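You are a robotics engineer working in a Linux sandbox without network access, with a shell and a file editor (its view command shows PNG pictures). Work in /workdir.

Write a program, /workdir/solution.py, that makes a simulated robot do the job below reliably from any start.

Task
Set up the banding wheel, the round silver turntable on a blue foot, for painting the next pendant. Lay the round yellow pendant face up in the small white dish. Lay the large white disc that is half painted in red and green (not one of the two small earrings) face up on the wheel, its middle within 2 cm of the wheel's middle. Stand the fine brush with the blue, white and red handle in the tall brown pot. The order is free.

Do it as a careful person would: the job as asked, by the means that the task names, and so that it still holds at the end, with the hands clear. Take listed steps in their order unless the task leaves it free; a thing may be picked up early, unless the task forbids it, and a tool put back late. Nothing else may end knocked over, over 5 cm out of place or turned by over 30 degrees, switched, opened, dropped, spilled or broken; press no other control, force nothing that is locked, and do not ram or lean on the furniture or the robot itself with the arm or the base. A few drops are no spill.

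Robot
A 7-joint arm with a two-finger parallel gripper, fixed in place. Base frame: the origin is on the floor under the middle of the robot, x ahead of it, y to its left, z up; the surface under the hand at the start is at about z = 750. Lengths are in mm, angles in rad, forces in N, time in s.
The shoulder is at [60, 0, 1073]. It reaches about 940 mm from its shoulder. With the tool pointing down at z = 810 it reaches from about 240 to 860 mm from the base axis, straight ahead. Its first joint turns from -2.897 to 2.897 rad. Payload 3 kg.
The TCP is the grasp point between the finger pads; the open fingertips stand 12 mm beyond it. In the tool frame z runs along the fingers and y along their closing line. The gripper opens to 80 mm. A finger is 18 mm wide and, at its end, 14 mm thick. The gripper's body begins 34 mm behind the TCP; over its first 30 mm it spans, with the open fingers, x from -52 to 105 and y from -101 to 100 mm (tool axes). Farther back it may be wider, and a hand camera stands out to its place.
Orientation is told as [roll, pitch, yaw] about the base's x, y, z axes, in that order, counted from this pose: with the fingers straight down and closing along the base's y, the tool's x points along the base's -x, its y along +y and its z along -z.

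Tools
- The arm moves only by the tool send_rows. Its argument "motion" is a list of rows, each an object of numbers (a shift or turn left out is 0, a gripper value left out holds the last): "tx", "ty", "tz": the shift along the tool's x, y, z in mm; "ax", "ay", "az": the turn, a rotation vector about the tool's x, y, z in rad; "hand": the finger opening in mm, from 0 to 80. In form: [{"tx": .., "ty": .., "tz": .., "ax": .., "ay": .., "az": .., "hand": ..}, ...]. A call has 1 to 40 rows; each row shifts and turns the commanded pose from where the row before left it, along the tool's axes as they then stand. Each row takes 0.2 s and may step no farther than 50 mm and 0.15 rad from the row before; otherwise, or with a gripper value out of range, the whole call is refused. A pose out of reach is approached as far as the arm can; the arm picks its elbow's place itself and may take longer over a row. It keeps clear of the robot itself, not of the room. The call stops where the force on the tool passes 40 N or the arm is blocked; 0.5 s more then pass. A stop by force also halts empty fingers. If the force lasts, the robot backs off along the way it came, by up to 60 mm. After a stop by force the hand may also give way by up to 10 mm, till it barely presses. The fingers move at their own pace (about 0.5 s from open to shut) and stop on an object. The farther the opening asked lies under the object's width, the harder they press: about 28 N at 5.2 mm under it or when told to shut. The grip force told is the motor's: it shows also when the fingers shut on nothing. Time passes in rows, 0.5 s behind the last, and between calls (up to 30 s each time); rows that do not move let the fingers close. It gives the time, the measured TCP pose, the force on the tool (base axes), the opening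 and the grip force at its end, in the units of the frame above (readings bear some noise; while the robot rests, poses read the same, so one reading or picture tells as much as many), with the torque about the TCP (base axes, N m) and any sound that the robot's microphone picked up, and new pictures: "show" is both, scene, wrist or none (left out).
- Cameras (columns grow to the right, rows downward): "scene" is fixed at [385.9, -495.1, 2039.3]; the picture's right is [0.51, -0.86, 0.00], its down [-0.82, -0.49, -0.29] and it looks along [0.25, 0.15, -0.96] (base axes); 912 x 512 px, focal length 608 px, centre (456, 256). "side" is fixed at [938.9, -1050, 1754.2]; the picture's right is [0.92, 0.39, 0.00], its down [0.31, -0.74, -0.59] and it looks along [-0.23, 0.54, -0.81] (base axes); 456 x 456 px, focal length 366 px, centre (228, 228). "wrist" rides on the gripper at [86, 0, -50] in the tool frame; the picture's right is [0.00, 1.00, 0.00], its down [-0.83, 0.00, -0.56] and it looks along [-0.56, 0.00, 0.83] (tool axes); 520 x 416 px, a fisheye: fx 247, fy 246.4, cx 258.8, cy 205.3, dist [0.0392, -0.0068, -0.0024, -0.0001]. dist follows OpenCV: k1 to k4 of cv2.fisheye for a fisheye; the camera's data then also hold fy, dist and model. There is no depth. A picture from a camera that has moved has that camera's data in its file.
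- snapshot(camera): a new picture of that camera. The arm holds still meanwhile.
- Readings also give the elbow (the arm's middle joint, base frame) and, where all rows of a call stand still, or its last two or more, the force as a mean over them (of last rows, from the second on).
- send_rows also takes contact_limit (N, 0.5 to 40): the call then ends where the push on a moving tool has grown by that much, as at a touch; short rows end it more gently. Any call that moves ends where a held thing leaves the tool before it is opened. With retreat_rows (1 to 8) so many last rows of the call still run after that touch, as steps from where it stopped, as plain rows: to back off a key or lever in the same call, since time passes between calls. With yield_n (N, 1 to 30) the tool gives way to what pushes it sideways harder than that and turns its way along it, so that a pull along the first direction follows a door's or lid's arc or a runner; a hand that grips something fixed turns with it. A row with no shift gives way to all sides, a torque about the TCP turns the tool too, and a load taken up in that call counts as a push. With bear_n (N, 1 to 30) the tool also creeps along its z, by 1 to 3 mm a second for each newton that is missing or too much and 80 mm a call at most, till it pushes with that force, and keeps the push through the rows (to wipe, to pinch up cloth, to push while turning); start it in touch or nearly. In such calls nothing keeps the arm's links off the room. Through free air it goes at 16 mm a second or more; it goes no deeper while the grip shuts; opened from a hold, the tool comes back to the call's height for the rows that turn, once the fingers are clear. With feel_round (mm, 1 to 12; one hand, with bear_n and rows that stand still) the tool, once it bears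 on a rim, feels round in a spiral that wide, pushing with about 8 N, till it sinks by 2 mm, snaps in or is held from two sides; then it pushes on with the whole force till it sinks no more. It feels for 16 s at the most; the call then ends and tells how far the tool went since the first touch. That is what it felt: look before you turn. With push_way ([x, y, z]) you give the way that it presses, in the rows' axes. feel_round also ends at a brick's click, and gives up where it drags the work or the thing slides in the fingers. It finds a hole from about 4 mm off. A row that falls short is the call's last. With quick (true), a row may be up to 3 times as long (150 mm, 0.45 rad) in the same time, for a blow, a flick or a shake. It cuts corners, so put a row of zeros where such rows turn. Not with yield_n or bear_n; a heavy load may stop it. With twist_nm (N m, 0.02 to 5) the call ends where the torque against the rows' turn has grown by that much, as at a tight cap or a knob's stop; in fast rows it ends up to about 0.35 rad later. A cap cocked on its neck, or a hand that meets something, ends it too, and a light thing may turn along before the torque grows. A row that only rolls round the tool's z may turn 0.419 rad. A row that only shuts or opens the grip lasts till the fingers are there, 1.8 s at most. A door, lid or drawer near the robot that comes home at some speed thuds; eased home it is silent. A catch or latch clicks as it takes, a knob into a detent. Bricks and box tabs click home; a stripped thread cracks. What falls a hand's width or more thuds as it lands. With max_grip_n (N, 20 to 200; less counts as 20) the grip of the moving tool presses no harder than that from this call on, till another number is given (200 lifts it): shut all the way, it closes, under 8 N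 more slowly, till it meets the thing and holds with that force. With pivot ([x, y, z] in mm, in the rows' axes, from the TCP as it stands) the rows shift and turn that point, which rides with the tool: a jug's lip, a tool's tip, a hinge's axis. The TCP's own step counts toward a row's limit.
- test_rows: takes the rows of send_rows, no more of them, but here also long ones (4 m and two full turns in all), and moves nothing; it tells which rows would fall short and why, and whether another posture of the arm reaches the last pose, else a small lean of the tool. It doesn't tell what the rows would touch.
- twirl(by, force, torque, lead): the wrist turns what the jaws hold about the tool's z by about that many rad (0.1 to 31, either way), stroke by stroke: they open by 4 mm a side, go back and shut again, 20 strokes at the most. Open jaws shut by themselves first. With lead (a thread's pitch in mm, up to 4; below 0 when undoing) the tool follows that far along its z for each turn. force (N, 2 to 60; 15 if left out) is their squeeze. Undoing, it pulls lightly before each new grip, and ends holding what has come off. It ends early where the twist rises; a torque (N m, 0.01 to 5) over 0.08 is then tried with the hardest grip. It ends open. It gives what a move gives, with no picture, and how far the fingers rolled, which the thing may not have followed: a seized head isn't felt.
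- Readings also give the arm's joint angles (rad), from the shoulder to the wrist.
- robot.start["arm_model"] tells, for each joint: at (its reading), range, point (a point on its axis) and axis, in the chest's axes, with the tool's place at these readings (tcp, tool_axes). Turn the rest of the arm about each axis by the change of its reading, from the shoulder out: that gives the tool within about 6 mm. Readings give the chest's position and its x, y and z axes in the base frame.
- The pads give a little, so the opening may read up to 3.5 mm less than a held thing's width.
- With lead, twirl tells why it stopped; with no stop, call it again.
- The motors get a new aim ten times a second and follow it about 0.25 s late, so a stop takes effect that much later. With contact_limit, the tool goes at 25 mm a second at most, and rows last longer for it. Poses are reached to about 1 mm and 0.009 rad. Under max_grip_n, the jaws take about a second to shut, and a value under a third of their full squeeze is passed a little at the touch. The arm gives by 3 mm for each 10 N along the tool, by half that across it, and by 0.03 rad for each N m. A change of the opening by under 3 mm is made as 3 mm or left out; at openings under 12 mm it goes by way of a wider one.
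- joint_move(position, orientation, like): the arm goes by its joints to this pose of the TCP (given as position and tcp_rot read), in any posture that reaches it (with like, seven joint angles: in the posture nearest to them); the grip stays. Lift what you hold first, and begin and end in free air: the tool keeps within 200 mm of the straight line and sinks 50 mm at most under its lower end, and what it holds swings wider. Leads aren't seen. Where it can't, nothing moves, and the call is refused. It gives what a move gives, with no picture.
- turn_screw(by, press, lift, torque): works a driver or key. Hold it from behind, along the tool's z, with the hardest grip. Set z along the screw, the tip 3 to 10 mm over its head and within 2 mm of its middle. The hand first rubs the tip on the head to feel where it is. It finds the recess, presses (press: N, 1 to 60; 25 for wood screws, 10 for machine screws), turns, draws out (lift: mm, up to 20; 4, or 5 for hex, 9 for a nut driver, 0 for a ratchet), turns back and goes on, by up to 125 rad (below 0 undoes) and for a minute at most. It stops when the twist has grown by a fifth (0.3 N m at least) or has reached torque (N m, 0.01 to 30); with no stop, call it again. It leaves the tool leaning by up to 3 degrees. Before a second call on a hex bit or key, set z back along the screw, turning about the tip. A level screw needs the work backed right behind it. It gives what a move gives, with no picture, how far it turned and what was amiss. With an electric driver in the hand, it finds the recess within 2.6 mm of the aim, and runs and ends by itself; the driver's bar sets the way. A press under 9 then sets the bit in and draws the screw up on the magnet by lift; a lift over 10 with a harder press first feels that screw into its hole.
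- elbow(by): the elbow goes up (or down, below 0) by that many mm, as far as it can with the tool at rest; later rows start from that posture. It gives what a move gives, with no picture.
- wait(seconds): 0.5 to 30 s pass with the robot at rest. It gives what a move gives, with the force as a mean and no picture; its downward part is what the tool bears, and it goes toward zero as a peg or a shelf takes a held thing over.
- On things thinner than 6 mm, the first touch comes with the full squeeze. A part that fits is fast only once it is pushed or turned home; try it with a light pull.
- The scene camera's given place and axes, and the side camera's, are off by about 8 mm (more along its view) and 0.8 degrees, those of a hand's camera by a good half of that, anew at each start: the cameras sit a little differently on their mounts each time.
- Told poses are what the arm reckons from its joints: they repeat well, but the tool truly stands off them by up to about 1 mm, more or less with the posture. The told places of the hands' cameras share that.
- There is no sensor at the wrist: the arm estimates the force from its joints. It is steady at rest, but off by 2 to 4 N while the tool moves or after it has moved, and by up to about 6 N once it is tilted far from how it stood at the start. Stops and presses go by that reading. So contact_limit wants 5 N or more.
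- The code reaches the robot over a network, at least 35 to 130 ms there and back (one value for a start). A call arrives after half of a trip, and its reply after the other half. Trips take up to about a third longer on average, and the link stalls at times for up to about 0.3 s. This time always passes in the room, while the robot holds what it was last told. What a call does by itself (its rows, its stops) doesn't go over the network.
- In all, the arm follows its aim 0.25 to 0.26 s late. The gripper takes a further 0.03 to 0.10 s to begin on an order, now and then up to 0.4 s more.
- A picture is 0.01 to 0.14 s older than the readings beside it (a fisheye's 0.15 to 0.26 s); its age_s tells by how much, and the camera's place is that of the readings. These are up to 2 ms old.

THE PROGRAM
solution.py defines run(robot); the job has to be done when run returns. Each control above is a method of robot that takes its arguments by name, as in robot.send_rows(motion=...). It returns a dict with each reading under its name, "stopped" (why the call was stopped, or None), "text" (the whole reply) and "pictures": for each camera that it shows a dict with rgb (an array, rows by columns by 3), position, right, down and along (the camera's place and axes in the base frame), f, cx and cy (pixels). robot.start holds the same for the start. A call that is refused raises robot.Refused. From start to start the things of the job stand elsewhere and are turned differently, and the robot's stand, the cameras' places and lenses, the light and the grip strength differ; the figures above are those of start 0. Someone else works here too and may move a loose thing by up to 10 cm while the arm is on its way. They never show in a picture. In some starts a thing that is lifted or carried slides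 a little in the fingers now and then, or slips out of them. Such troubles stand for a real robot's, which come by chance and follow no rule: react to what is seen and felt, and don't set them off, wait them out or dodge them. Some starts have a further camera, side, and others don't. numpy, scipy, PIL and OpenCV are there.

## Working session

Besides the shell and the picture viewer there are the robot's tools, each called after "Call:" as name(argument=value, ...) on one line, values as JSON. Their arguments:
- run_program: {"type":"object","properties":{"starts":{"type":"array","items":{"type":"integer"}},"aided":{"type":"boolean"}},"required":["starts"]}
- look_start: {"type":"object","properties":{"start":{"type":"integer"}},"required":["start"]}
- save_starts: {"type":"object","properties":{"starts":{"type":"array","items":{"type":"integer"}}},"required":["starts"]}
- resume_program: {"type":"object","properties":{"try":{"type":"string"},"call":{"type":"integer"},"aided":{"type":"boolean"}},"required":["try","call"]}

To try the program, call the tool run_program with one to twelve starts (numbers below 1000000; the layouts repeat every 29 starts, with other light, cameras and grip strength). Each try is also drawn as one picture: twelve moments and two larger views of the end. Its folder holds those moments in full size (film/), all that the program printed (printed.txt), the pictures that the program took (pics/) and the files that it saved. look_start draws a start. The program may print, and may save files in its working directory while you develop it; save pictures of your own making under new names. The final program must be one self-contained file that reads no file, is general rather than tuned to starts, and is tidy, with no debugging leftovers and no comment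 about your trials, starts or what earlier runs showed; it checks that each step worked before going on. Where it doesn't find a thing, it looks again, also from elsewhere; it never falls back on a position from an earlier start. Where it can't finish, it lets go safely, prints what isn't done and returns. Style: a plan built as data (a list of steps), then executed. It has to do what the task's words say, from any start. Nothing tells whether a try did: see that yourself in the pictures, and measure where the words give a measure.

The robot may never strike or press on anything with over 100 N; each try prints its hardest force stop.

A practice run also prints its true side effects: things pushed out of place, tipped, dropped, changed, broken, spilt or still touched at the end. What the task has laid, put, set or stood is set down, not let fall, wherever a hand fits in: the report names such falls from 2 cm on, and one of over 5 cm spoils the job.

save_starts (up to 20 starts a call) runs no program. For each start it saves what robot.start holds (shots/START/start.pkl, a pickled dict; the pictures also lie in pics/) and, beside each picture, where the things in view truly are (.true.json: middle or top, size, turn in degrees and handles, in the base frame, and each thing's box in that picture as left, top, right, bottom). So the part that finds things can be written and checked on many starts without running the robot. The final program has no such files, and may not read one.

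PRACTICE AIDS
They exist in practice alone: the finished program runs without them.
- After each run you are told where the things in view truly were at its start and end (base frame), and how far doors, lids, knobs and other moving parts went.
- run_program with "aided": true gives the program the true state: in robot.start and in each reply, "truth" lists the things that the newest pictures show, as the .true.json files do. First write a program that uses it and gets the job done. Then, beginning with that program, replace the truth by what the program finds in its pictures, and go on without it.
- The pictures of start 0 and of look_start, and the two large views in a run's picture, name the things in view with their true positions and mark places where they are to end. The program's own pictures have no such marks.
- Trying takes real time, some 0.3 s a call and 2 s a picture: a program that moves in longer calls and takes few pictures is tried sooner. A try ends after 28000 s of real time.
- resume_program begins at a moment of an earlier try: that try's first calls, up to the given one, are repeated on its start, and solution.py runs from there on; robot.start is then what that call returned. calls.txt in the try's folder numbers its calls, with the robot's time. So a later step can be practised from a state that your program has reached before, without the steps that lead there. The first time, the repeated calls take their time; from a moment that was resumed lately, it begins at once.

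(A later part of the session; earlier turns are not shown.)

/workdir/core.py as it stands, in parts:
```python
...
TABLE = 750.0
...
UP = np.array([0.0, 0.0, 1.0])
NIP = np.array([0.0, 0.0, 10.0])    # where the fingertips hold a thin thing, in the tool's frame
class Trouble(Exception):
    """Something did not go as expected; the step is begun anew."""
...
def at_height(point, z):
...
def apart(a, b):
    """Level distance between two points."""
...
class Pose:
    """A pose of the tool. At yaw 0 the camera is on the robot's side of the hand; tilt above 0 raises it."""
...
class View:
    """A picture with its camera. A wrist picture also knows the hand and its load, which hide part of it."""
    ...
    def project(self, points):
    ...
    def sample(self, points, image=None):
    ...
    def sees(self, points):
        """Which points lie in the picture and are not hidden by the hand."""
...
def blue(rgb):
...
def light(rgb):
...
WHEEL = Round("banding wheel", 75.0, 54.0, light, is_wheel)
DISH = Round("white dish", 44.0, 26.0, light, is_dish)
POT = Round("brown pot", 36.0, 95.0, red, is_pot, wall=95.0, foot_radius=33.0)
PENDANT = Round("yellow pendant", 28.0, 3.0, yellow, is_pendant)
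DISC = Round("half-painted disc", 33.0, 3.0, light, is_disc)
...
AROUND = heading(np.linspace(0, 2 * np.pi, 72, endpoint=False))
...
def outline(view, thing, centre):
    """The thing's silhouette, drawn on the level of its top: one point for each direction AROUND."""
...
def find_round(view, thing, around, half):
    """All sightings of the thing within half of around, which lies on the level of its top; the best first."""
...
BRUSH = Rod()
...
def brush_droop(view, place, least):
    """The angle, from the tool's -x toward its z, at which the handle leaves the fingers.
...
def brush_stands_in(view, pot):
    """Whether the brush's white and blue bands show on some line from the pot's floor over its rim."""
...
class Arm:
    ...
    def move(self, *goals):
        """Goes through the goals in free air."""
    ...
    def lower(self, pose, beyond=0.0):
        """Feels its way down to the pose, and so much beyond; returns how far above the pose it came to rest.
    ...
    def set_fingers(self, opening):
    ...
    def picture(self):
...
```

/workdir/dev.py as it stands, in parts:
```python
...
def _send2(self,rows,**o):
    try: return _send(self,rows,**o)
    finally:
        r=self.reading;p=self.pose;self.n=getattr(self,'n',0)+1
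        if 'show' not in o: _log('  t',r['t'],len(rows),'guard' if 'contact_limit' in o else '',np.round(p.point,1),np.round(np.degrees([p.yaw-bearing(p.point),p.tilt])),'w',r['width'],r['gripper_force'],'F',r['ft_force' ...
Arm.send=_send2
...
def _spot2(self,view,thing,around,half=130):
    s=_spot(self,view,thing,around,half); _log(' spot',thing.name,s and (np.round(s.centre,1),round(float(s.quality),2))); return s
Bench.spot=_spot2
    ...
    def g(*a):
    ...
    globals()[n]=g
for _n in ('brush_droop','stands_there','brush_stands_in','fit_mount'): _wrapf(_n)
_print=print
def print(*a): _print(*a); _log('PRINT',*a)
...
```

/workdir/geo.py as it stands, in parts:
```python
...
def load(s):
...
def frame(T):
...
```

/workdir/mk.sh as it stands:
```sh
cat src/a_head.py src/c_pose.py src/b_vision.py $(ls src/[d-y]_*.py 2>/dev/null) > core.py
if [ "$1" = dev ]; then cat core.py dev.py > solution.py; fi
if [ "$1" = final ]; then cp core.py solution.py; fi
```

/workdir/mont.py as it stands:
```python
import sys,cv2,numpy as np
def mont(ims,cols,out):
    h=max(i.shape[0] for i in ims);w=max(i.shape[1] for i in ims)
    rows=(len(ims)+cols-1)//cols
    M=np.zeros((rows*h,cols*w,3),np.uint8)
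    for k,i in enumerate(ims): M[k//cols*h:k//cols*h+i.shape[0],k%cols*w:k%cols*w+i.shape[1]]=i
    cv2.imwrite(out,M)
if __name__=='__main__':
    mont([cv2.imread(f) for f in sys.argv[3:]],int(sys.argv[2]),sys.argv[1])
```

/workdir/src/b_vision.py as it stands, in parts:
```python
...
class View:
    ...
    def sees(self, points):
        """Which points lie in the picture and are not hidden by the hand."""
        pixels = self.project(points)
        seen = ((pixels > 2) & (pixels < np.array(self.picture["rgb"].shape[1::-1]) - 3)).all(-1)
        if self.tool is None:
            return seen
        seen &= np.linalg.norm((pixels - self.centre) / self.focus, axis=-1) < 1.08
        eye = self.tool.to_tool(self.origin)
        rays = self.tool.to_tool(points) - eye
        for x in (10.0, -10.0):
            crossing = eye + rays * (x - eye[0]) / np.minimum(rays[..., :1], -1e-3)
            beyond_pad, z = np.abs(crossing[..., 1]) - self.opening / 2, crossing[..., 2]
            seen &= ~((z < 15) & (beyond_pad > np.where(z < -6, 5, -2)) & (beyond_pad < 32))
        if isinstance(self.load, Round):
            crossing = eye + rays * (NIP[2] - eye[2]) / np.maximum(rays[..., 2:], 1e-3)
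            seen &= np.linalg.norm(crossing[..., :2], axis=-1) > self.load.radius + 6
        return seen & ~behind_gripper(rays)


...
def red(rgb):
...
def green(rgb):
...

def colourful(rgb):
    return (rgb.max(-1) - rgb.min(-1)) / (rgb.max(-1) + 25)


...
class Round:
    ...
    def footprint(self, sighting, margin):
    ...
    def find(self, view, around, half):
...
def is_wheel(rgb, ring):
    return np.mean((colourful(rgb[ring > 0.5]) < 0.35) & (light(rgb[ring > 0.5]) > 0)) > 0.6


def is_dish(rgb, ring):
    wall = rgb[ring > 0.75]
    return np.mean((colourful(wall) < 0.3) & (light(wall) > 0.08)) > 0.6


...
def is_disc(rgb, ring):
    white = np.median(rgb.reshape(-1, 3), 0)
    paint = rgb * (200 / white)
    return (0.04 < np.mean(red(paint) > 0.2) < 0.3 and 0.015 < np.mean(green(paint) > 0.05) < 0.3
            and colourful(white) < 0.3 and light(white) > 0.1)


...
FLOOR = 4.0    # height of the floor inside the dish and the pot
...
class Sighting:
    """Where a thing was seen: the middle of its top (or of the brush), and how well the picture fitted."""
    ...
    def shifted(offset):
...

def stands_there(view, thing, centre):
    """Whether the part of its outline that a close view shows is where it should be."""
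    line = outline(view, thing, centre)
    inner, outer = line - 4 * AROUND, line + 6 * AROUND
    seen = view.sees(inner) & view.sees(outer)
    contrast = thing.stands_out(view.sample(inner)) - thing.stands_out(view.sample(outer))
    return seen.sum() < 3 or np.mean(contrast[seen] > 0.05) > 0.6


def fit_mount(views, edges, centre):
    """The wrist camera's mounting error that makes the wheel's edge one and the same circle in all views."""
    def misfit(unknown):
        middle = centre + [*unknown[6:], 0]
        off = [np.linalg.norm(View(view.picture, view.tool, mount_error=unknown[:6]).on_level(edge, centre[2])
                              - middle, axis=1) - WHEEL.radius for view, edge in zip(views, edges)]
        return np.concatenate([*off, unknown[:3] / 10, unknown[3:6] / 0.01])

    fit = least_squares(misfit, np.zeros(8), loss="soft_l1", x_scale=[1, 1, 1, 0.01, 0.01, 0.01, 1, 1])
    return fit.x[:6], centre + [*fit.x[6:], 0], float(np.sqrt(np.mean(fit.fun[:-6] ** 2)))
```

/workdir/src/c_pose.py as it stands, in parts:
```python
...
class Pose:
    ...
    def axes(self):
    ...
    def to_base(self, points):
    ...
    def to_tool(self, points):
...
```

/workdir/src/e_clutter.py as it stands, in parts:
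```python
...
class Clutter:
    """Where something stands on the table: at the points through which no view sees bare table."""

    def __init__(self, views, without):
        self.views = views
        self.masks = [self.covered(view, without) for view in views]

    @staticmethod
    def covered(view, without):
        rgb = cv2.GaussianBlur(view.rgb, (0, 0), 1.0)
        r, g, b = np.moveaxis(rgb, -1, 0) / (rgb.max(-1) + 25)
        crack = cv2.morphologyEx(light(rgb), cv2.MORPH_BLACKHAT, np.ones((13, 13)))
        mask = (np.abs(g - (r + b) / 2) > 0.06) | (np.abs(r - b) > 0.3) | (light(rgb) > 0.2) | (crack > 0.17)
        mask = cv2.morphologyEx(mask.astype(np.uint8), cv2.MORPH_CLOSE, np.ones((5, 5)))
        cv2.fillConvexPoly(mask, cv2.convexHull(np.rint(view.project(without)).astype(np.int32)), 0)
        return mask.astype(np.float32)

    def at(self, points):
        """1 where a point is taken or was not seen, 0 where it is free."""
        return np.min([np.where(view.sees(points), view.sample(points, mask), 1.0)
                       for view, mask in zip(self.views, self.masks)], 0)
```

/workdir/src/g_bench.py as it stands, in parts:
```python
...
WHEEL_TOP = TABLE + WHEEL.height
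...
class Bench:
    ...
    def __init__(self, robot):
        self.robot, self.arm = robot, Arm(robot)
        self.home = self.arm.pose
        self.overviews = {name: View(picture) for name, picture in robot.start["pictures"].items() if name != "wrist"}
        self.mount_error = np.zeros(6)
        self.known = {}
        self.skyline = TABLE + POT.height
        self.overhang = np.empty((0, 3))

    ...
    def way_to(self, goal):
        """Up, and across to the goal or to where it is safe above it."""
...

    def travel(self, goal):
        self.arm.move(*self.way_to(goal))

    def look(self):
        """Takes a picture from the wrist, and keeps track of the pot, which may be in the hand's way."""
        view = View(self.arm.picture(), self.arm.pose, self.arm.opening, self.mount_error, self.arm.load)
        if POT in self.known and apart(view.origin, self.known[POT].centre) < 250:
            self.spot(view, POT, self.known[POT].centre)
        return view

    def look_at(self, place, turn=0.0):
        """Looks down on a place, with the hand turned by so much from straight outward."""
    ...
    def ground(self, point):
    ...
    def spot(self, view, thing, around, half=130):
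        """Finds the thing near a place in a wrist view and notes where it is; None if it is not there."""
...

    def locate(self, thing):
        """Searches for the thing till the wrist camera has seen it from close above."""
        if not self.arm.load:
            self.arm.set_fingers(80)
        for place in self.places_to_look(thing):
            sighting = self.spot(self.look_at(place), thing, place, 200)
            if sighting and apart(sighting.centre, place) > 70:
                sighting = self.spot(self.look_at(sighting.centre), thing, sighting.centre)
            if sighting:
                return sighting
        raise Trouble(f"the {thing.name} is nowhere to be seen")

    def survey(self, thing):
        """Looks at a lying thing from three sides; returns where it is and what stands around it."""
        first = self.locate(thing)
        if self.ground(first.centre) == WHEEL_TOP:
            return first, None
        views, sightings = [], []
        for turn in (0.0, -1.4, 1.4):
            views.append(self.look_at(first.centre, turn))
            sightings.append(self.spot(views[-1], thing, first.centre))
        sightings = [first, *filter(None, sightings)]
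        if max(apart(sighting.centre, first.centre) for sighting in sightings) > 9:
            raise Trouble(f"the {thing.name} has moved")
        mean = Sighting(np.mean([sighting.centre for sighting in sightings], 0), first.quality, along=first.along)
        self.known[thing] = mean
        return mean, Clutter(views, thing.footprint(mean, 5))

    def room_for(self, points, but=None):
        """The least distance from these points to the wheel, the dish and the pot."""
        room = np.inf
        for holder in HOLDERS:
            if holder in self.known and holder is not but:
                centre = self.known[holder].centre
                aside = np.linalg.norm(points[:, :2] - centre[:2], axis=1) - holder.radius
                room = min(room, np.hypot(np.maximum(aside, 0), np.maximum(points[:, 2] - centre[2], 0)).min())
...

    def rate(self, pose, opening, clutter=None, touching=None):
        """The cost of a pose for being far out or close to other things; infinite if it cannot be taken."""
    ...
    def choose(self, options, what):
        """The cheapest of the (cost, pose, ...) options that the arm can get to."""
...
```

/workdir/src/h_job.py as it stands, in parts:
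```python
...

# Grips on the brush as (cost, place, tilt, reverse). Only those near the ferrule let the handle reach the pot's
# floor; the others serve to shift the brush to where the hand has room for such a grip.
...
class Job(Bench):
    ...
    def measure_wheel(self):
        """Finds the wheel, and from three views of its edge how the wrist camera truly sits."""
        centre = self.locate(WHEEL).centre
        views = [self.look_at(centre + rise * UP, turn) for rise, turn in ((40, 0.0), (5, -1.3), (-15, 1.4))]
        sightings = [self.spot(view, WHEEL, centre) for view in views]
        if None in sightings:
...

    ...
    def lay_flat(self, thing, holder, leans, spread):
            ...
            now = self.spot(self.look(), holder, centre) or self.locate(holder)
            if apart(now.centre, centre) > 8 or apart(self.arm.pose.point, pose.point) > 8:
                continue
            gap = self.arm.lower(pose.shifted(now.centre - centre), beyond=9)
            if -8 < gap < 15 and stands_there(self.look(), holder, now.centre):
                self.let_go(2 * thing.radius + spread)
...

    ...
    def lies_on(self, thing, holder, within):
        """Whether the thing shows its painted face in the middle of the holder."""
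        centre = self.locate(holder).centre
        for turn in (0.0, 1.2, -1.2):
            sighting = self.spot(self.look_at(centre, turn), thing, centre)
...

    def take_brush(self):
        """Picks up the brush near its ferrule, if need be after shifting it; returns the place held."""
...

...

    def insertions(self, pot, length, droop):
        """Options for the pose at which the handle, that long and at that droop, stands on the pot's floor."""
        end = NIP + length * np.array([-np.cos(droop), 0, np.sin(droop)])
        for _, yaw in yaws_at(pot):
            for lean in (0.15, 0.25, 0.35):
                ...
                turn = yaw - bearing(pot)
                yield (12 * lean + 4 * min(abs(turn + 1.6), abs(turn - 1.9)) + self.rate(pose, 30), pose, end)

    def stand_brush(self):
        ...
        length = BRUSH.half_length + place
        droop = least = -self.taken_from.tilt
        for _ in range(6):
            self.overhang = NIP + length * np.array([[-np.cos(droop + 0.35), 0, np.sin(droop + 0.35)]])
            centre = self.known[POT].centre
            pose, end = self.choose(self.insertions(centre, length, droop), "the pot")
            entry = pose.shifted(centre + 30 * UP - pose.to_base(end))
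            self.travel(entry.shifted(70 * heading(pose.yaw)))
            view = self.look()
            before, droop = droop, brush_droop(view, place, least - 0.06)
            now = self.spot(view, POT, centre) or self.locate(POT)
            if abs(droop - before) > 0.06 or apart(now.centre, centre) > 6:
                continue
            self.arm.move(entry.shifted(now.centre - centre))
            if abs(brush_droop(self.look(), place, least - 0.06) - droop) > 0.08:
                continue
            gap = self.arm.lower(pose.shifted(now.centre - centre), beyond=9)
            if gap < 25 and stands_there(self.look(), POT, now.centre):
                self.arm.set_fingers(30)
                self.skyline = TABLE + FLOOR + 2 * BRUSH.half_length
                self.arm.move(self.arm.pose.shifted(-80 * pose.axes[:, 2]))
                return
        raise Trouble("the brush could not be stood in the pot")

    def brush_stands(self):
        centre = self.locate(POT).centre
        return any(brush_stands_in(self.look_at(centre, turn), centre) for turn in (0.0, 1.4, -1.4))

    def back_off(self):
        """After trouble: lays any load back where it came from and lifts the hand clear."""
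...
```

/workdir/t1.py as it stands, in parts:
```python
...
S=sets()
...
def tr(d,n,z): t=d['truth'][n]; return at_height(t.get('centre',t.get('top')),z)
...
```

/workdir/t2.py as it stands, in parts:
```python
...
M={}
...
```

```bash
cd /workdir; cat > vw.py <<'E'
import pickle,glob,sys,numpy as np,cv2
from core import *
from mont import mont
TH={t.name:t for t in (WHEEL,DISH,POT,PENDANT,DISC,BRUSH)}
def views(run):
    out=[]
    for d in pickle.load(open(f'runs/{run}/views.pkl','rb')):
        p=dict(d['picture'],rgb=cv2.imdecode(d['picture']['rgb'],1))
        v=View(p,Pose(*d['tool']),d['opening'],d['mount'],TH.get(d['load'])); v.truth=d['truth']; v.t=d['t']; out.append(v)
    return out
def pic(v,label='',pts=()):
    im=v.picture['rgb'][...,::-1].copy()
    for P in pts:
        for (x,y),s in zip(v.project(P),v.sees(P)): cv2.circle(im,(int(round(x)),int(round(y))),1,(0,255,0) if s else (0,0,255),-1)
    cv2.putText(im,str(label),(5,18),0,.6,(0,255,255),2); return im
if __name__=='__main__':
    V=views(sys.argv[1]); idx=[int(a) for a in sys.argv[2:]]
    mont([pic(V[i],i) for i in idx],min(3,len(idx)),'v/a.png')
E
python3 - <<'E'
from vw import *
V=views('010_start6'); c=np.array([698,-102,776.]); p=np.array([564.5,-147.3,845])
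print(len(V),[(i,v.t) for i,v in enumerate(V) if v.t<65 or v.t>645])
i=[k for k,v in enumerate(V) if v.load is PENDANT][:3]; j=[k for k,v in enumerate(V) if v.load is BRUSH]
mont([pic(V[k],k,[outline(V[k],DISH,c)]) for k in i]+[pic(V[k],k,[outline(V[k],POT,p)]) for k in (j[0],j[2],j[3])],3,'v/a.png')
E
```

```text
103 [(0, 5.9), (1, 8.4), (2, 12.5), (3, 18.7), (4, 24.2), (5, 27.2), (6, 31.7), (7, 37.5), (8, 49.1), (9, 53.6), (10, 60.7), (11, 64.5), (95, 651.6), (96, 658.5), (97, 665.2), (98, 673.5), (99, 684.0), (100, 686.6), (101, 689.1), (102, 691.7)]
```

View /workdir/v/a.png

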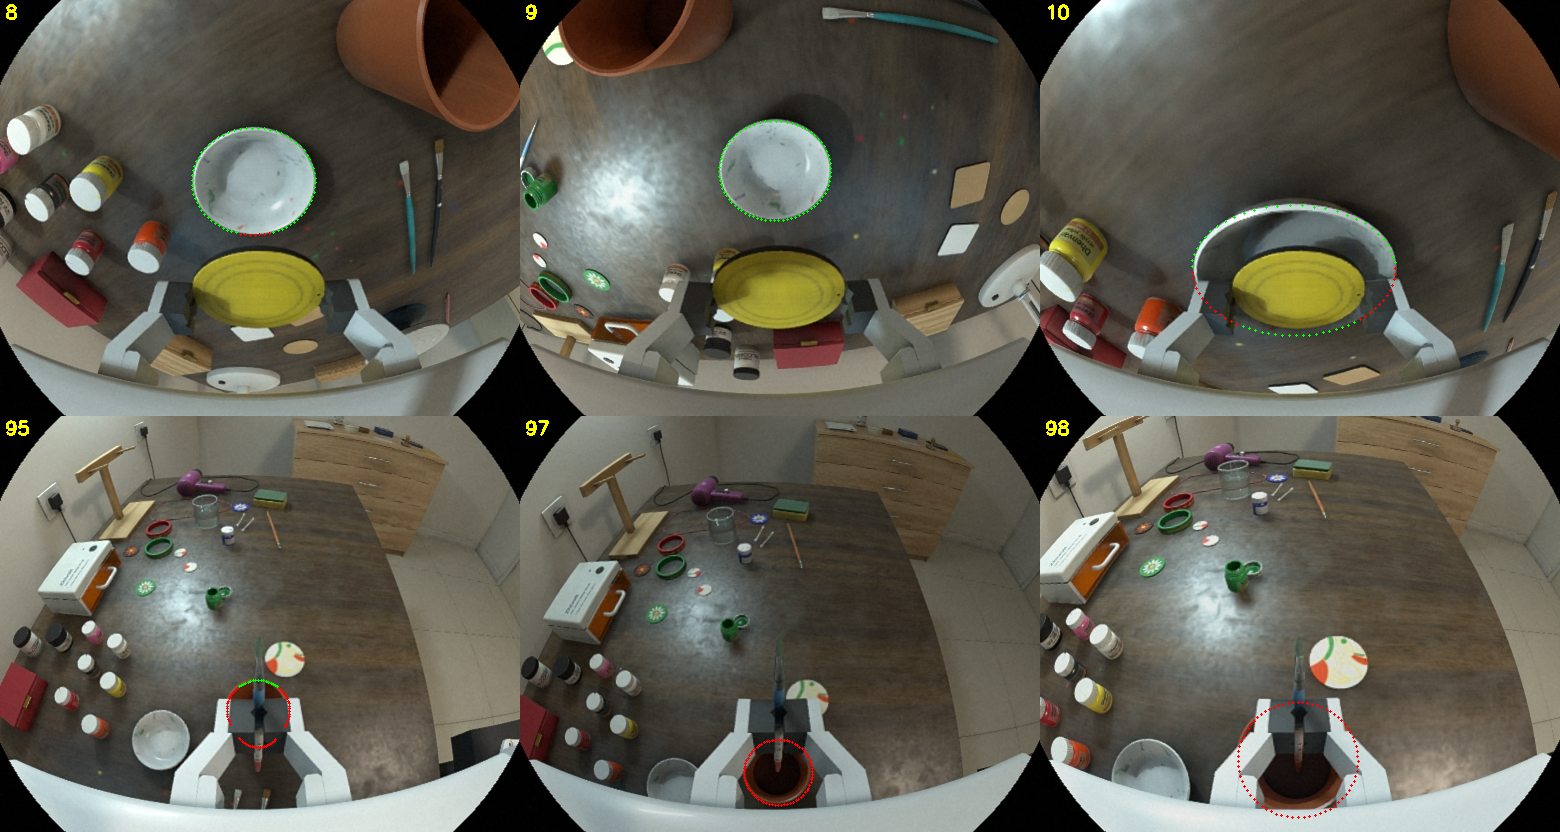

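```bash
cd /workdir; python3 - <<'E'
from vw import *
V=views('010_start6'); c=np.array([698,-102,776.])
def st(v,c,r0,r1):
    P=c+AROUND[:,None]*np.linspace(r0,r1,5)[:,None]; x=v.sample(P)[v.sees(P)]
    m=np.median(x,0); return np.round([blue(m),(m[1]-(m[0]+m[2])/2)/m.max(),light(m),np.percentile(light(x),30)],2)
for i in (4,8,9,10): print(i,st(V[i],c,33,41))
from t2 import S,M,V as VV,tr
for n,tag,z,r0,r1 in (('mixing dish','dish',776,33,41),('banding wheel top','wheel1',804,40,70),('half-painted pendant','disc',753,3,28),('half-painted pendant','disc_low',753,3,28)):
    A=np.array([st(VV(d[tag],M[s]),tr(d[tag],n,z),r0,r1) for s,d in S.items()]); print(n,A.min(0),A.max(0))
from geo import load
for n,z,r0,r1 in (('mixing dish',776,33,41),('banding wheel top',804,40,70),('half-painted pendant',753,3,20)):
    A=[]
    for s in range(40):
        d,T=load(s); v=View(d['pictures']['scene']); th={'m':DISH,'b':WHEEL,'h':DISC}[n[0]]; t=T[n]; g=[x for x in find_round(v,th,at_height(t.get('centre',t.get('top')),z),40)]
        if g: A.append(st(v,g[0].centre,r0,r1))
    A=np.array(A); print('scene',n,len(A),A.min(0),A.max(0))
E
```

```text
4 [0.17 0.02 0.34 0.25]
8 [0.32 0.   0.45 0.33]
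9 [ 0.27 -0.01  0.35  0.27]
10 [ 0.18 -0.    0.03 -0.03]
mixing dish [ 0.14 -0.    0.33  0.25] [0.21 0.03 0.4  0.37]
banding wheel top [ 0.13 -0.03  0.24  0.22] [0.2  0.01 0.3  0.3 ]
half-painted pendant [ 0.06 -0.02  0.37  0.37] [0.13 0.06 0.46 0.45]
half-painted pendant [ 0.04 -0.02  0.39  0.39] [0.15 0.06 0.45 0.44]
scene mixing dish 38 [ 0.09 -0.02  0.12  0.05] [0.25 0.02 0.37 0.3 ]
scene banding wheel top 40 [ 0.11 -0.02  0.04  0.04] [0.24 0.01 0.28 0.28]
scene half-painted pendant 39 [-0.02 -0.01  0.1   0.1 ] [0.13 0.05 0.38 0.38]
```

```bash
cd /workdir; python3 - <<'E'
s=open('src/b_vision.py').read()
s=s.replace('''def colourful(rgb):
    return (rgb.max(-1) - rgb.min(-1)) / (rgb.max(-1) + 25)
''','''def off_grey(rgb):
    """How far a colour is toward green or purple, which neither the wood nor a tint of the light makes."""
    return np.abs(rgb @ [0.5, -1.0, 0.5]) / (rgb.max(-1) + 25)


def pale(rgb):
    """White or silver; against the brown table it comes out somewhat blue."""
    return (light(rgb) > 0) & (off_grey(rgb) < 0.1) & (blue(rgb) > -0.12) & (blue(rgb) < 0.48)
''')
s=s.replace("return np.mean((colourful(rgb[ring > 0.5]) < 0.35) & (light(rgb[ring > 0.5]) > 0)) > 0.6","return np.mean(pale(rgb[ring > 0.5])) > 0.6")
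s=s.replace('''    wall = rgb[ring > 0.75]
    return np.mean((colourful(wall) < 0.3) & (light(wall) > 0.08)) > 0.6''','''    return np.mean(pale(rgb[ring > 0.75])) > 0.6''')
s=s.replace('''    return (0.04 < np.mean(red(paint) > 0.2) < 0.3 and 0.015 < np.mean(green(paint) > 0.05) < 0.3
            and colourful(white) < 0.3 and light(white) > 0.1)''','''    return pale(white) and 0.04 < np.mean(red(paint) > 0.2) < 0.3 and 0.015 < np.mean(green(paint) > 0.05) < 0.3''')
a=s.index("def stands_there(");b=s.index("def fit_mount(")
s=s[:a]+'''def rim_is_there(view, thing, centre):
    """Whether what a close view shows of a pale rim is where it should be."""
    across = centre + AROUND[:, None] * (thing.radius + np.array([-4.0, -2.5, -1.0, 0.5, 8.0]))[:, None]
    shade = light(view.sample(across))[view.sees(across).all(1)]
    return len(shade) < 5 or np.mean(shade[:, :-1].max(1) - shade[:, -1] > 0.05) > 0.55


def pot_is_there(view, centre):
    """Whether what shows of the pot's mouth past the fingers is brown or dark."""
    mouth = centre + AROUND[:, None] * np.arange(9, 31, 3)[:, None]
    rgb = view.sample(mouth)[view.sees(mouth) & (np.abs(view.tool.to_tool(mouth)[..., 1]) > 6)]
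    return len(rgb) < 5 or np.mean((red(rgb) > 0.12) | (light(rgb) < -0.45)) > 0.7


'''+s[b:]
s=s.replace("(beyond_pad > np.where(z < -6, 5, -2))","(beyond_pad > np.where(z < -6, 2 - z / 2, -2))")
open('src/b_vision.py','w').write(s)

s=open('src/e_clutter.py').read()
s=s.replace('''        r, g, b = np.moveaxis(rgb, -1, 0) / (rgb.max(-1) + 25)
''','').replace("(np.abs(g - (r + b) / 2) > 0.06) | (np.abs(r - b) > 0.3)","(off_grey(rgb) > 0.06) | (np.abs(blue(rgb)) > 0.3)")
open('src/e_clutter.py','w').write(s)

s=open('src/g_bench.py').read()
s=s.replace('''    def travel(self, goal):
        self.arm.move(*self.way_to(goal))
''','''    def travel(self, goal):
        way = self.way_to(goal)
        if not way[-1].is_near(self.arm.pose):
            self.arm.move(*way)
''')
s=s.replace('''        view = View(self.arm.picture(), self.arm.pose, self.arm.opening, self.mount_error, self.arm.load)
        if POT in self.known and apart(view.origin, self.known[POT].centre) < 250:
            self.spot(view, POT, self.known[POT].centre)
        return view
''','''        self.view = View(self.arm.picture(), self.arm.pose, self.arm.opening, self.mount_error, self.arm.load)
        if POT in self.known and apart(self.view.origin, self.known[POT].centre) < 250:
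            self.spot(self.view, POT, self.known[POT].centre)
        return self.view
''').replace("        self.known = {}\n","        self.view = None\n        self.known = {}\n")
s=s.replace('''        views, sightings = [], []
        for turn in (0.0, -1.4, 1.4):
''','''        views, sightings = [self.view], []
        for turn in (-1.4, 1.4):
''')
s=s.replace('''    def locate(self, thing):''','''    def views_of(self, thing):
        """Locates the thing, and gives that view of it and then, as they are asked for, two from other sides."""
        centre = self.locate(thing).centre
        yield self.view
        yield from (self.look_at(centre, turn) for turn in (-1.3, 1.4))

    def locate(self, thing):''')
a=s.index("        first = self.locate(thing)\n");b=s.index("    def room_for")
s=s[:a]+'''        views, sightings = [], []
        for view in self.views_of(thing):
            views.append(view)
            sightings += filter(None, [self.spot(view, thing, self.known[thing].centre)])
            if sightings and self.ground(sightings[0].centre) == WHEEL_TOP:
                return sightings[0], None
        centres = np.array([sighting.centre for sighting in sightings])
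        if not sightings or np.ptp(centres, axis=0).max() > 9:
            raise Trouble(f"the {thing.name} has moved")
        mean = self.known[thing] = Sighting(centres.mean(0), 1.0, along=sightings[0].along)
        return mean, Clutter(views, thing.footprint(mean, 5))

'''+s[b:]
open('src/g_bench.py','w').write(s)

s=open('src/c_pose.py').read()
s=s.replace('''    @staticmethod''','''    def is_near(self, other):
        return np.linalg.norm(self.point - other.point) < 4 and np.abs(self.axes - other.axes).max() < 0.02

    @staticmethod''')
open('src/c_pose.py','w').write(s)

s=open('src/h_job.py').read()
s=s.replace('''        centre = self.locate(WHEEL).centre
        views = [self.look_at(centre + rise * UP, turn) for rise, turn in ((40, 0.0), (5, -1.3), (-15, 1.4))]
''','''        centre = self.locate(WHEEL).centre
        views = [self.view, self.look_at(centre + 45 * UP, -1.3), self.look_at(centre - 15 * UP, 1.4)]
''')
s=s.replace("stands_there(self.look(), holder, now.centre)","rim_is_there(self.look(), holder, now.centre)")
s=s.replace('''            if apart(now.centre, centre) > 8 or apart(self.arm.pose.point, pose.point) > 8:
                continue
''','''            if apart(now.centre, centre) > 8:
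                continue
            self.travel(pose)
''')
a=s.index("        centre = self.locate(holder).centre\n");b=s.index("    def take_brush")
s=s[:a]+'''        for view in self.views_of(holder):
            centre = self.known[holder].centre
            sighting = self.spot(view, thing, centre)
            if sighting:
                return apart(sighting.centre, centre) < within
        return False

'''+s[b:]
a=s.index("        droop = least = ");b=s.index("    def back_off")
s=s[:a]+'''        droop = least = -self.taken_from.tilt
        self.overhang = handle_end(length, droop + 0.35)[None]
        centre = None
        for _ in range(6):
            if centre is None:
                centre = self.locate(POT).centre
                droop = brush_droop(self.view, place, least - 0.06)
            self.overhang = handle_end(length, droop + 0.35)[None]
            end = handle_end(length, droop)
            pose, = self.choose(self.insertions(centre, end, droop), "the pot")
            self.travel(pose.shifted(centre + 30 * UP - pose.to_base(end)))
            before, droop = droop, brush_droop(self.look(), place, least - 0.06)
            if abs(droop - before) > 0.07:
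                continue
            if (pot_is_there(self.view, centre) and self.arm.lower(pose, beyond=9) < 25
                    and pot_is_there(self.look(), centre)):
                self.arm.set_fingers(30)
                self.skyline = TABLE + FLOOR + 2 * BRUSH.half_length
                self.arm.move(self.arm.pose.shifted(-80 * pose.axes[:, 2]))
                return
            centre = None
        raise Trouble("the brush could not be stood in the pot")

    def brush_stands(self):
        return any(brush_stands_in(view, self.known[POT].centre) for view in self.views_of(POT))

'''+s[b:]
s=s.replace('''    def insertions(self, pot, length, droop):
        """Options for the pose at which the handle, that long and at that droop, stands on the pot's floor."""
        end = NIP + length * np.array([-np.cos(droop), 0, np.sin(droop)])
''','''    def insertions(self, pot, end, droop):
        """Options for the pose at which the handle's end stands on the pot's floor and the brush leans a little."""
''').replace("yield (12 * lean + 4 * min(abs(turn + 1.6), abs(turn - 1.9)) + self.rate(pose, 30), pose, end)","yield 12 * lean + 4 * min(abs(turn + 1.6), abs(turn - 1.9) + 0.3) + self.rate(pose, 30), pose")
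s=s.replace('''# Grips on the brush as''','''def handle_end(length, droop):
    """Where the end of the held brush's handle is, in the tool's frame."""
    return NIP + length * np.array([-np.cos(droop), 0, np.sin(droop)])


# Grips on the brush as''')
open('src/h_job.py','w').write(s)
E
sed -i "s/'stands_there','brush_stands_in'/'rim_is_there','pot_is_there','brush_stands_in'/; s/r\['stopped'\] or ''/(r['stopped'] or '')[:60].replace('the force on the tool changed by as much','touch')/" dev.py
sed -i "s/    s=_spot(self,view,thing,around,half); _log/    s=_spot(self,view,thing,around,half)\n    if s or thing is not POT: _log/; s/round(float(s.quality),2))); return s/round(float(s.quality),2)))\n    return s/" dev.py
sh mk.sh dev; python3 - <<'E'
from vw import *
V=views('010_start6'); c=np.array([698,-102,776.]); p=np.array([565,-147.3,845])
print([bool(rim_is_there(V[10],DISH,c+[x,y,0])) for x,y in ((0,0),(3,0),(0,-3),(12,0),(0,12),(-12,0),(0,-12),(40,0),(0,-40),(-60,30))], DISH.find(V[8],c,130)[0].centre)
for k in (97,98): print([bool(pot_is_there(V[k],p+[x,y,0])) for x,y in ((0,0),(5,0),(0,-5),(20,0),(0,20),(-20,0),(0,-20),(40,0),(0,-40),(-60,30))])
print([bool(brush_stands_in(V[k],p)) for k in (5,96,99,100,101)])
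mont([pic(V[k],k,[p+AROUND*r for r in (12,21,30)]) for k in (97,98)]+[pic(V[99])],3,'v/a.png')
E
```

```text
[True, True, True, False, False, False, False, False, False, False] [ 697.38565844 -102.51308151  776.        ]
[True, True, True, True, True, True, True, True, True, False]
[True, True, True, True, True, True, True, False, False, False]
[False, False, True, True, True]
```

View /workdir/v/a.png

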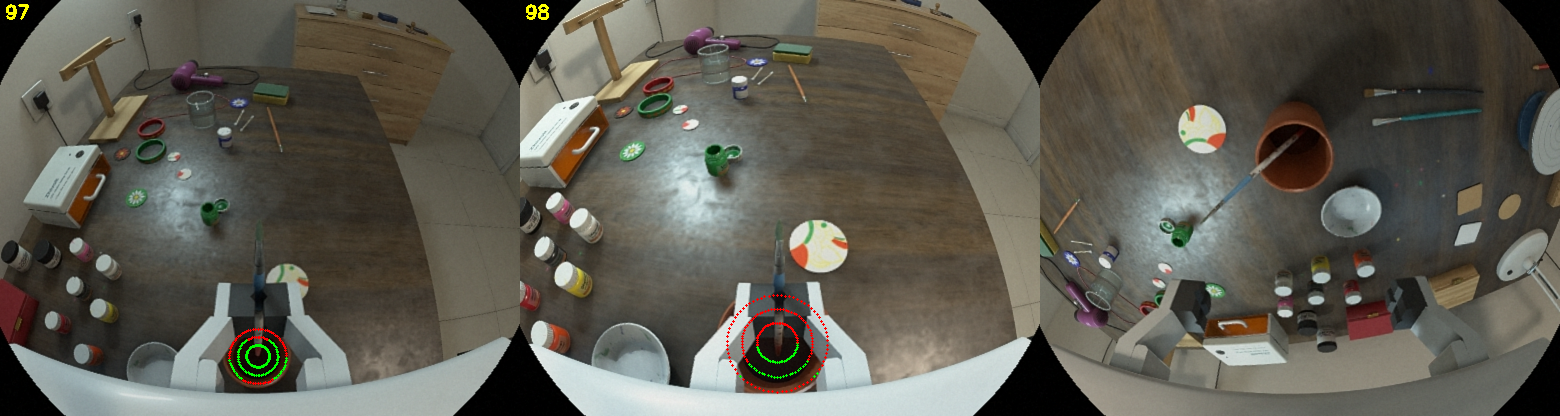

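```bash
cd /workdir; sed -i 's/np.mean((red(rgb) > 0.12) | (light(rgb) < -0.45)) > 0.7/np.mean((red(rgb) > 0.2) | (light(rgb) < -0.4)) > 0.7/' src/b_vision.py; sh mk.sh dev; python3 - <<'E'
from vw import *
V=views('010_start6'); p=np.array([565,-147.3,845])
for k in (97,98):
    print([bool(pot_is_there(V[k],p+[x,y,0])) for x,y in ((0,0),(5,0),(0,-5),(20,0),(0,20),(-20,0),(0,-20),(40,0),(0,-40),(-60,30))])
    m=p+AROUND[:,None]*np.arange(9,31,3)[:,None]; x=V[k].sample(m)[V[k].sees(m)]; print(np.percentile(red(x),[10,30,50,90]),np.percentile(light(x),[10,50,90]))
E
```

```text
[True, True, True, True, True, True, True, True, True, False]
[0.17673166 0.21735042 0.24405199 0.36110725] [-0.58187363 -0.50903001 -0.17863595]
[True, True, True, True, True, True, True, False, False, False]
[0.05742103 0.10117246 0.11614205 0.21991888] [-0.56137435 -0.51593053 -0.40327296]
```

Call:
run_program(starts=[0,17,26,12], aided=true)

```text
start 0: the program ran to its end; ended at 262 s after 114 calls; force stops 0; side effects: none; picture: runs/011_start0/film.png
truly, at the start (base frame, mm): yellow pendant middle [655.0, 236.0, 805.0], turned 12.0 degrees; mixing dish middle [701.0, -107.0, 763.0], turned 32.0 degrees; half-painted pendant middle [532.0, -430.0, 751.0], turned 31.0 degrees; banding wheel top top [630.0, 210.0, 804.0], turned -90.0 degrees; fine paint brush middle [636.0, -470.0, 753.0], turned 117.0 degrees; brush pot middle [608.0, -334.0, 797.0], turned 69.0 degrees; bangle stand middle [1022.0, -740.0, 865.0], turned -90.0 degrees
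truly, at the end (base frame, mm): yellow pendant middle [701.0, -107.0, 755.0], turned -101.0 degrees; mixing dish middle [701.0, -107.0, 763.0], turned 32.0 degrees; half-painted pendant middle [628.0, 208.0, 805.0], turned 63.0 degrees; banding wheel top top [628.0, 208.0, 804.0], turned -94.0 degrees; fine paint brush middle [624.0, -319.0, 834.0], turned 45.0 degrees; brush pot middle [608.0, -334.0, 797.0], turned 69.0 degrees; bangle stand middle [1022.0, -740.0, 865.0], turned -90.0 degrees
truly, parts that move: banding wheel turns from 0 (shut) to 360 (open) degrees: 0 at the start, -3.8 to 0 on the way, -3.5 at the end
Again (lay the half-painted disc on the wheel): the half-painted disc has moved

start 17: the program ran to its end; ended at 228 s after 100 calls; force stops 0; side effects: none; picture: runs/011_start17/film.png
truly, at the start (base frame, mm): yellow pendant middle [331.0, 595.0, 805.0], turned -62.0 degrees; mixing dish middle [575.0, 432.0, 763.0], turned 140.0 degrees; half-painted pendant middle [899.0, 237.0, 751.0], turned 40.0 degrees; banding wheel top top [367.0, 594.0, 804.0], turned -45.0 degrees; fine paint brush middle [853.0, 118.0, 753.0], turned 162.0 degrees; brush pot middle [619.0, 287.0, 797.0], turned -160.0 degrees; bangle stand middle [1317.0, 200.0, 865.0], turned -45.0 degrees; flat paint brush middle [474.0, 382.0, 754.0], turned -53.0 degrees; resin brush middle [497.0, 405.0, 753.0], turned -49.0 degrees; banding wheel middle [367.0, 594.0, 798.0], turned to -0.0 degrees (shut 0.0, open 360.0); pencil middle [254.0, 566.0, 754.0], turned -41.0 degrees; banding wheel base middle [367.0, 594.0, 768.0], turned -45.0 degrees; square pendant blank middle [558.0, 573.0, 752.0], turned -39.0 degrees
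truly, at the end (base frame, mm): yellow pendant middle [575.0, 433.0, 755.0], turned 2.0 degrees; mixing dish middle [575.0, 432.0, 763.0], turned 140.0 degrees; half-painted pendant middle [370.0, 594.0, 805.0], turned -42.0 degrees; banding wheel top top [370.0, 594.0, 804.0], turned -49.0 degrees; fine paint brush middle [607.0, 306.0, 835.0], turned 115.0 degrees; brush pot middle [619.0, 287.0, 797.0], turned -160.0 degrees; bangle stand middle [1317.0, 200.0, 865.0], turned -45.0 degrees; flat paint brush middle [474.0, 382.0, 754.0], turned -53.0 degrees; resin brush middle [497.0, 405.0, 753.0], turned -49.0 degrees; banding wheel middle [370.0, 594.0, 798.0], turned to -4.0 degrees (shut 0.0, open 360.0); pencil middle [254.0, 566.0, 754.0], turned -41.0 degrees; banding wheel base middle [370.0, 594.0, 768.0], turned -45.0 degrees; square pendant blank middle [558.0, 573.0, 752.0], turned -39.0 degrees
truly, parts that move: banding wheel turns from 0 (shut) to 360 (open) degrees: -0 at the start, -4.2 to 1.1 on the way, -4 at the end
Again (lay the yellow pendant in the dish): the yellow pendant left the fingers

start 26: the program ran to its end; ended at 491 s after 325 calls; force stops 0; side effects: none; picture: runs/011_start26/film.png
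truly, at the start (base frame, mm): yellow pendant middle [747.0, 199.0, 805.0], turned -67.0 degrees; mixing dish middle [786.0, -191.0, 763.0], turned 168.0 degrees; half-painted pendant middle [710.0, -314.0, 751.0], turned 59.0 degrees; banding wheel top top [730.0, 210.0, 804.0], turned -90.0 degrees; fine paint brush middle [736.0, -470.0, 753.0], turned 117.0 degrees; brush pot middle [822.0, -329.0, 797.0], turned 131.0 degrees; bangle stand middle [1123.0, -740.0, 865.0], turned -90.0 degrees; flat paint brush middle [655.0, -15.0, 754.0], turned -98.0 degrees
truly, at the end (base frame, mm): yellow pendant middle [786.0, -191.0, 755.0], turned -64.0 degrees; mixing dish middle [786.0, -191.0, 763.0], turned 168.0 degrees; half-painted pendant middle [730.0, 209.0, 805.0], turned 82.0 degrees; banding wheel top top [730.0, 210.0, 804.0], turned -90.0 degrees; fine paint brush middle [626.0, -418.0, 753.0], turned 140.0 degrees; brush pot middle [822.0, -329.0, 797.0], turned 131.0 degrees; bangle stand middle [1123.0, -740.0, 865.0], turned -90.0 degrees; flat paint brush middle [655.0, -15.0, 754.0], turned -98.0 degrees
truly, parts that move: banding wheel turns from 0 (shut) to 360 (open) degrees: 0 at the start, 0 to 1.7 on the way, 0.4 at the end
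Again (stand the fine brush in the pot): the hand cannot get at the pot
Again (stand the fine brush in the pot): the hand cannot get at the pot
Again (stand the fine brush in the pot): the hand cannot get at the pot
Again (stand the fine brush in the pot): the hand cannot get at the pot
Again (stand the fine brush in the pot): the hand cannot get at the pot
Again (stand the fine brush in the pot): the hand cannot get at the pot
Not done: stand the fine brush in the pot

start 12: the program ran to its end; ended at 194 s after 84 calls; force stops 0; side effects: none; picture: runs/011_start12/film.png
truly, at the start (base frame, mm): yellow pendant middle [364.0, 689.0, 805.0], turned 143.0 degrees; mixing dish middle [567.0, 519.0, 763.0], turned 53.0 degrees; half-painted pendant middle [730.0, 416.0, 751.0], turned -171.0 degrees; banding wheel top top [368.0, 665.0, 804.0], turned -45.0 degrees; fine paint brush middle [853.0, 188.0, 753.0], turned 162.0 degrees; brush pot middle [596.0, 350.0, 797.0], turned 83.0 degrees; bangle stand middle [1317.0, 270.0, 865.0], turned -45.0 degrees; pencil middle [255.0, 636.0, 754.0], turned -41.0 degrees
truly, at the end (base frame, mm): yellow pendant middle [567.0, 519.0, 755.0], turned 34.0 degrees; mixing dish middle [567.0, 519.0, 763.0], turned 53.0 degrees; half-painted pendant middle [368.0, 665.0, 805.0], turned -137.0 degrees; banding wheel top top [368.0, 665.0, 804.0], turned -47.0 degrees; fine paint brush middle [616.0, 292.0, 834.0], turned 109.0 degrees; brush pot middle [622.0, 271.0, 797.0], turned 82.0 degrees; bangle stand middle [1317.0, 270.0, 865.0], turned -45.0 degrees; pencil middle [255.0, 636.0, 754.0], turned -41.0 degrees
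truly, parts that move: banding wheel turns from 0 (shut) to 360 (open) degrees: 0 at the start, -2 to 0.6 on the way, -2 at the end
```

```bash
cd /workdir; for d in runs/011_*; do echo $d; grep "CHOOSE\|PRINT\|droop\|there\|stands\|None" $d/log.txt | cut -c1-130 | head -40; done
```

```text
runs/011_start0
CHOOSE the yellow pendant cost 1.0 rank 0 [656. 236. 816.] [112.   0.] stretch 555 
CHOOSE the white dish cost 0.0 rank 0 [ 701. -107.  788.] [34.  0.] stretch 567 
 rim_is_there 1.0
CHOOSE the half-painted disc cost 0.1 rank 0 [ 532. -431.  762.] [60.  0.] stretch 561 
PRINT Again (lay the half-painted disc on the wheel): the half-painted disc has moved
CHOOSE the half-painted disc cost 0.2 rank 0 [ 500. -368.  762.] [60.  0.] stretch 497 
CHOOSE the banding wheel cost 0.0 rank 0 [631. 210. 816.] [34.  0.] stretch 522 
 rim_is_there 1.0
CHOOSE the brush cost 14.9 rank 0 [ 644. -486.  762.] [157.   0.] stretch 680 (14.68, -17, 0.0, True)
CHOOSE a free place cost 2.1 rank 0 [ 613. -516.  762.] [208.   0.] stretch 676 
CHOOSE the brush cost 0.3 rank 0 [ 549. -500.  764.] [ 31. -11.] stretch 590 (0.0, 52, -0.2, False)
 brush_droop 0.157
CHOOSE the pot cost 5.1 rank 0 [ 611. -330.  902.] [-95.  72.] stretch 577 
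 brush_droop 0.174
 pot_is_there 1.0
 pot_is_there 1.0
 brush_stands_in 1.0
 brush_stands_in 1.0
runs/011_start12
CHOOSE the yellow pendant cost 0.9 rank 0 [364. 691. 816.] [120.   0.] stretch 669 
CHOOSE the white dish cost 0.0 rank 0 [567. 519. 788.] [34.  0.] stretch 642 
 rim_is_there 1.0
CHOOSE the half-painted disc cost 3.2 rank 0 [731. 421. 764.] [34. -9.] stretch 689 
CHOOSE the banding wheel cost 0.0 rank 0 [367. 670. 818.] [34. -9.] stretch 627 
 rim_is_there 1.0
CHOOSE the brush cost 1.2 rank 0 [802. 206. 764.] [-33. -11.] stretch 660 (0.8333333333333334, 57, -0.2, False)
 brush_droop 0.14
CHOOSE the pot cost 3.4 rank 0 [619. 277. 907.] [-95.  73.] stretch 560 
 brush_droop 0.157
 pot_is_there 1.0
 pot_is_there 1.0
 brush_stands_in 1.0
 brush_stands_in 1.0
runs/011_start17
CHOOSE the yellow pendant cost 0.3 rank 0 [331. 595. 816.] [26.  0.] stretch 568 
CHOOSE the white dish cost 0.0 rank 0 [574. 432. 788.] [34.  0.] stretch 589 
PRINT Again (lay the yellow pendant in the dish): the yellow pendant left the fingers
CHOOSE the yellow pendant cost 5.3 rank 0 [496. 473. 762.] [-43.   0.] stretch 565 
CHOOSE the white dish cost 0.0 rank 0 [574. 432. 788.] [34.  0.] stretch 589 
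 rim_is_there 1.0
CHOOSE the half-painted disc cost 24.7 rank 0 [899. 237. 765.] [180.  34.] stretch 707 
CHOOSE the banding wheel cost 7.0 rank 0 [367. 595. 819.] [52. 34.] stretch 669 
 rim_is_there 1.0
CHOOSE the brush cost 1.2 rank 0 [803. 135. 764.] [-29. -11.] stretch 644 (0.8333333333333334, 57, -0.2, False)
 brush_droop 0.174
CHOOSE the pot cost 2.7 rank 0 [616. 293. 907.] [-95.  71.] stretch 563 
 brush_droop 0.157
 pot_is_there 1.0
 pot_is_there 1.0
 brush_stands_in 1.0
 brush_stands_in 1.0
runs/011_start26
CHOOSE the yellow pendant cost 0.2 rank 0 [747. 200. 816.] [43.  0.] stretch 629 
CHOOSE the white dish cost 0.2 rank 0 [ 785. -191.  788.] [77.  0.] stretch 667 
 rim_is_there 1.0
CHOOSE the half-painted disc cost 2.3 rank 0 [ 711. -314.  762.] [52.  0.] stretch 643 
CHOOSE the banding wheel cost 0.0 rank 0 [730. 210. 816.] [34.  0.] stretch 616 
 rim_is_there 1.0
CHOOSE the brush cost 34.4 rank 0 [ 751. -501.  765.] [152.  29.] stretch 705 (18.32, -33, 0.5, True)
CHOOSE a free place cost 4.6 rank 0 [ 704. -471.  765.] [180.  29.] stretch 643 
 spot fine brush None
CHOOSE the brush cost 0.3 rank 0 [ 637. -424.  764.] [  0. -11.] stretch 602 (0.0, 52, -0.2, False)
 brush_droop 0.208
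PRINT Again (stand the fine brush in the pot): the hand cannot get at the pot
CHOOSE the brush cost 0.3 rank 0 [ 640. -426.  764.] [ -0. -11.] stretch 605 (0.0, 52, -0.2, False)
 brush_droop 0.208
PRINT Again (stand the fine brush in the pot): the hand cannot get at the pot
CHOOSE the brush cost 0.3 rank 0 [ 641. -426.  764.] [ -1. -11.] stretch 606 (0.0, 52, -0.2, False)
 brush_droop 0.191
PRINT Again (stand the fine brush in the pot): the hand cannot get at the pot
CHOOSE the brush cost 0.3 rank 0 [ 640. -426.  764.] [ -2. -11.] stretch 606 (0.0, 52, -0.2, False)
 brush_droop 0.208
PRINT Again (stand the fine brush in the pot): the hand cannot get at the pot
CHOOSE the brush cost 0.3 rank 0 [ 641. -427.  764.] [ -2. -11.] stretch 606 (0.0, 52, -0.2, False)
 brush_droop 1.313
PRINT Again (stand the fine brush in the pot): the hand cannot get at the pot
CHOOSE the brush cost 0.3 rank 0 [ 586. -382.  764.] [ -4. -11.] stretch 537 (0.0, 52, -0.2, False)
 brush_droop 0.208
PRINT Again (stand the fine brush in the pot): the hand cannot get at the pot
PRINT Not done: stand the fine brush in the pot
```

```bash
cd /workdir; python3 - <<'E'
from vw import *
for r in ('011_start0','011_start17'):
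    last=None
    for i,v in enumerate(views(r)):
        t=v.truth.get('banding wheel top')
        if t and (t['top'],t['yaw'])!=last: last=(t['top'],t['yaw']); print(r,i,v.t,last)
for r in ('011_start26','011_start0','011_start12','011_start17'):
  for i,v in enumerate(views(r)):
    if v.load is BRUSH:
        t=v.truth.get('fine paint brush')
        if t:
            c=v.tool.to_tool(np.array(t['centre']))-NIP; print(r,i,'true',np.round([np.arctan2(c[2],-c[0]),np.linalg.norm(c)],2),'est',round(brush_droop(v,52,.14),2))
E
grep -n "" runs/011_start0/log.txt | sed -n 22,42p | cut -c1-150
```

```text
011_start0 0 5.3 ([630.0, 210.0, 804.0], -90.0)
011_start0 7 49.4 ([628.0, 208.0, 804.0], -94.0)
011_start17 0 3.9 ([367.0, 594.0, 804.0], -45.0)
011_start17 7 47.4 ([370.0, 594.0, 804.0], -48.0)
011_start17 20 142.0 ([370.0, 594.0, 804.0], -49.0)
011_start26 25 true [ 0.25 47.29] est 0.21
011_start26 30 true [ 0.24 46.54] est 0.21
011_start26 35 true [ 0.23 45.79] est 0.19
011_start26 40 true [ 0.25 46.11] est 0.21
011_start26 45 true [ 1.31 57.84] est 1.31
011_start26 51 true [ 0.23 51.1 ] est 0.21
011_start0 29 true [ 0.23 46.45] est 0.16
011_start0 30 true [ 0.23 47.39] est 0.17
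011_start0 31 true [ 0.22 46.87] est 0.19
011_start12 21 true [ 0.24 51.61] est 0.19
011_start12 22 true [ 0.24 51.21] est 0.14
011_start12 23 true [ 0.22 53.09] est 0.17
011_start12 24 true [ 0.2  52.36] est 0.19
011_start17 26 true [ 0.21 53.23] est 0.19
011_start17 27 true [ 0.2  52.49] est 0.14
011_start17 28 true [ 0.21 53.36] est 0.17
22: spot yellow pendant (array([656.1, 236. , 807. ]), 0.98)
23:CHOOSE the yellow pendant cost 1.0 rank 0 [656. 236. 816.] [112.   0.] stretch 555 
24:  t 34.3 17  [656.6 235.6 877.6] [112.  -0.] w 80.0 0.1 F [-0.2, -1.2, 0.4]  
25:  t 35.1 1  [656.5 235.6 877.5] [112.  -0.] w 73.9 0.0 F [-0.2, -1.2, 0.3]  
26:  t 36.9 6 guard [655.7 236.3 851.9] [111.  -0.] w 73.9 0.1 F [1.6, -0.4, 1.0]  
27:LOOK 6
28: spot yellow pendant (array([654.5, 235.6, 807. ]), 0.99)
29:  t 40.8 13 guard [656.6 235.6 816.9] [112.   0.] w 73.9 0.1 F [-2.0, -0.9, 1.7] stopped in row 12: touch  
30:  t 42.5 3  [656.1 235.3 817.3] [112.   0.] w 54.6 28.0 F [-0.4, 0.6, 3.8]  
31:CHOOSE the white dish cost 0.0 rank 0 [ 701. -107.  788.] [34.  0.] stretch 567 
32:  t 48.6 27  [ 701.1 -107.9  875.4] [35. -0.] w 54.6 28.2 F [-1.8, 0.2, 0.8]  
33:LOOK 7
34: spot white dish (array([ 701.1, -107.8,  776. ]), 0.84)
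35:  t 55.2 28 guard [ 701.5 -107.2  788.5] [34. -0.] w 54.6 28.1 F [-0.6, -0.2, -0.5] stopped in row 25: touch  
36:LOOK 8
37: rim_is_there 1.0
38:  t 57.0 1  [ 701.5 -107.1  788.6] [34. -0.] w 61.5 0.1 F [-0.1, -0.7, -1.5]  
39:  t 59.6 10  [ 701.7 -107.2  876.9] [34. -0.] w 61.5 0.0 F [-1.0, 0.8, 0.2]  
40:  t 60.7 1  [ 701.7 -107.2  876.9] [34. -0.] w 79.6 0.1 F [-1.1, 0.9, 0.3]  
41:  t 62.7 7  [ 700.  -107.6  895.5] [0. 0.] w 79.6 0.0 F [0.2, -0.9, -1.1]  
42:LOOK 9
```

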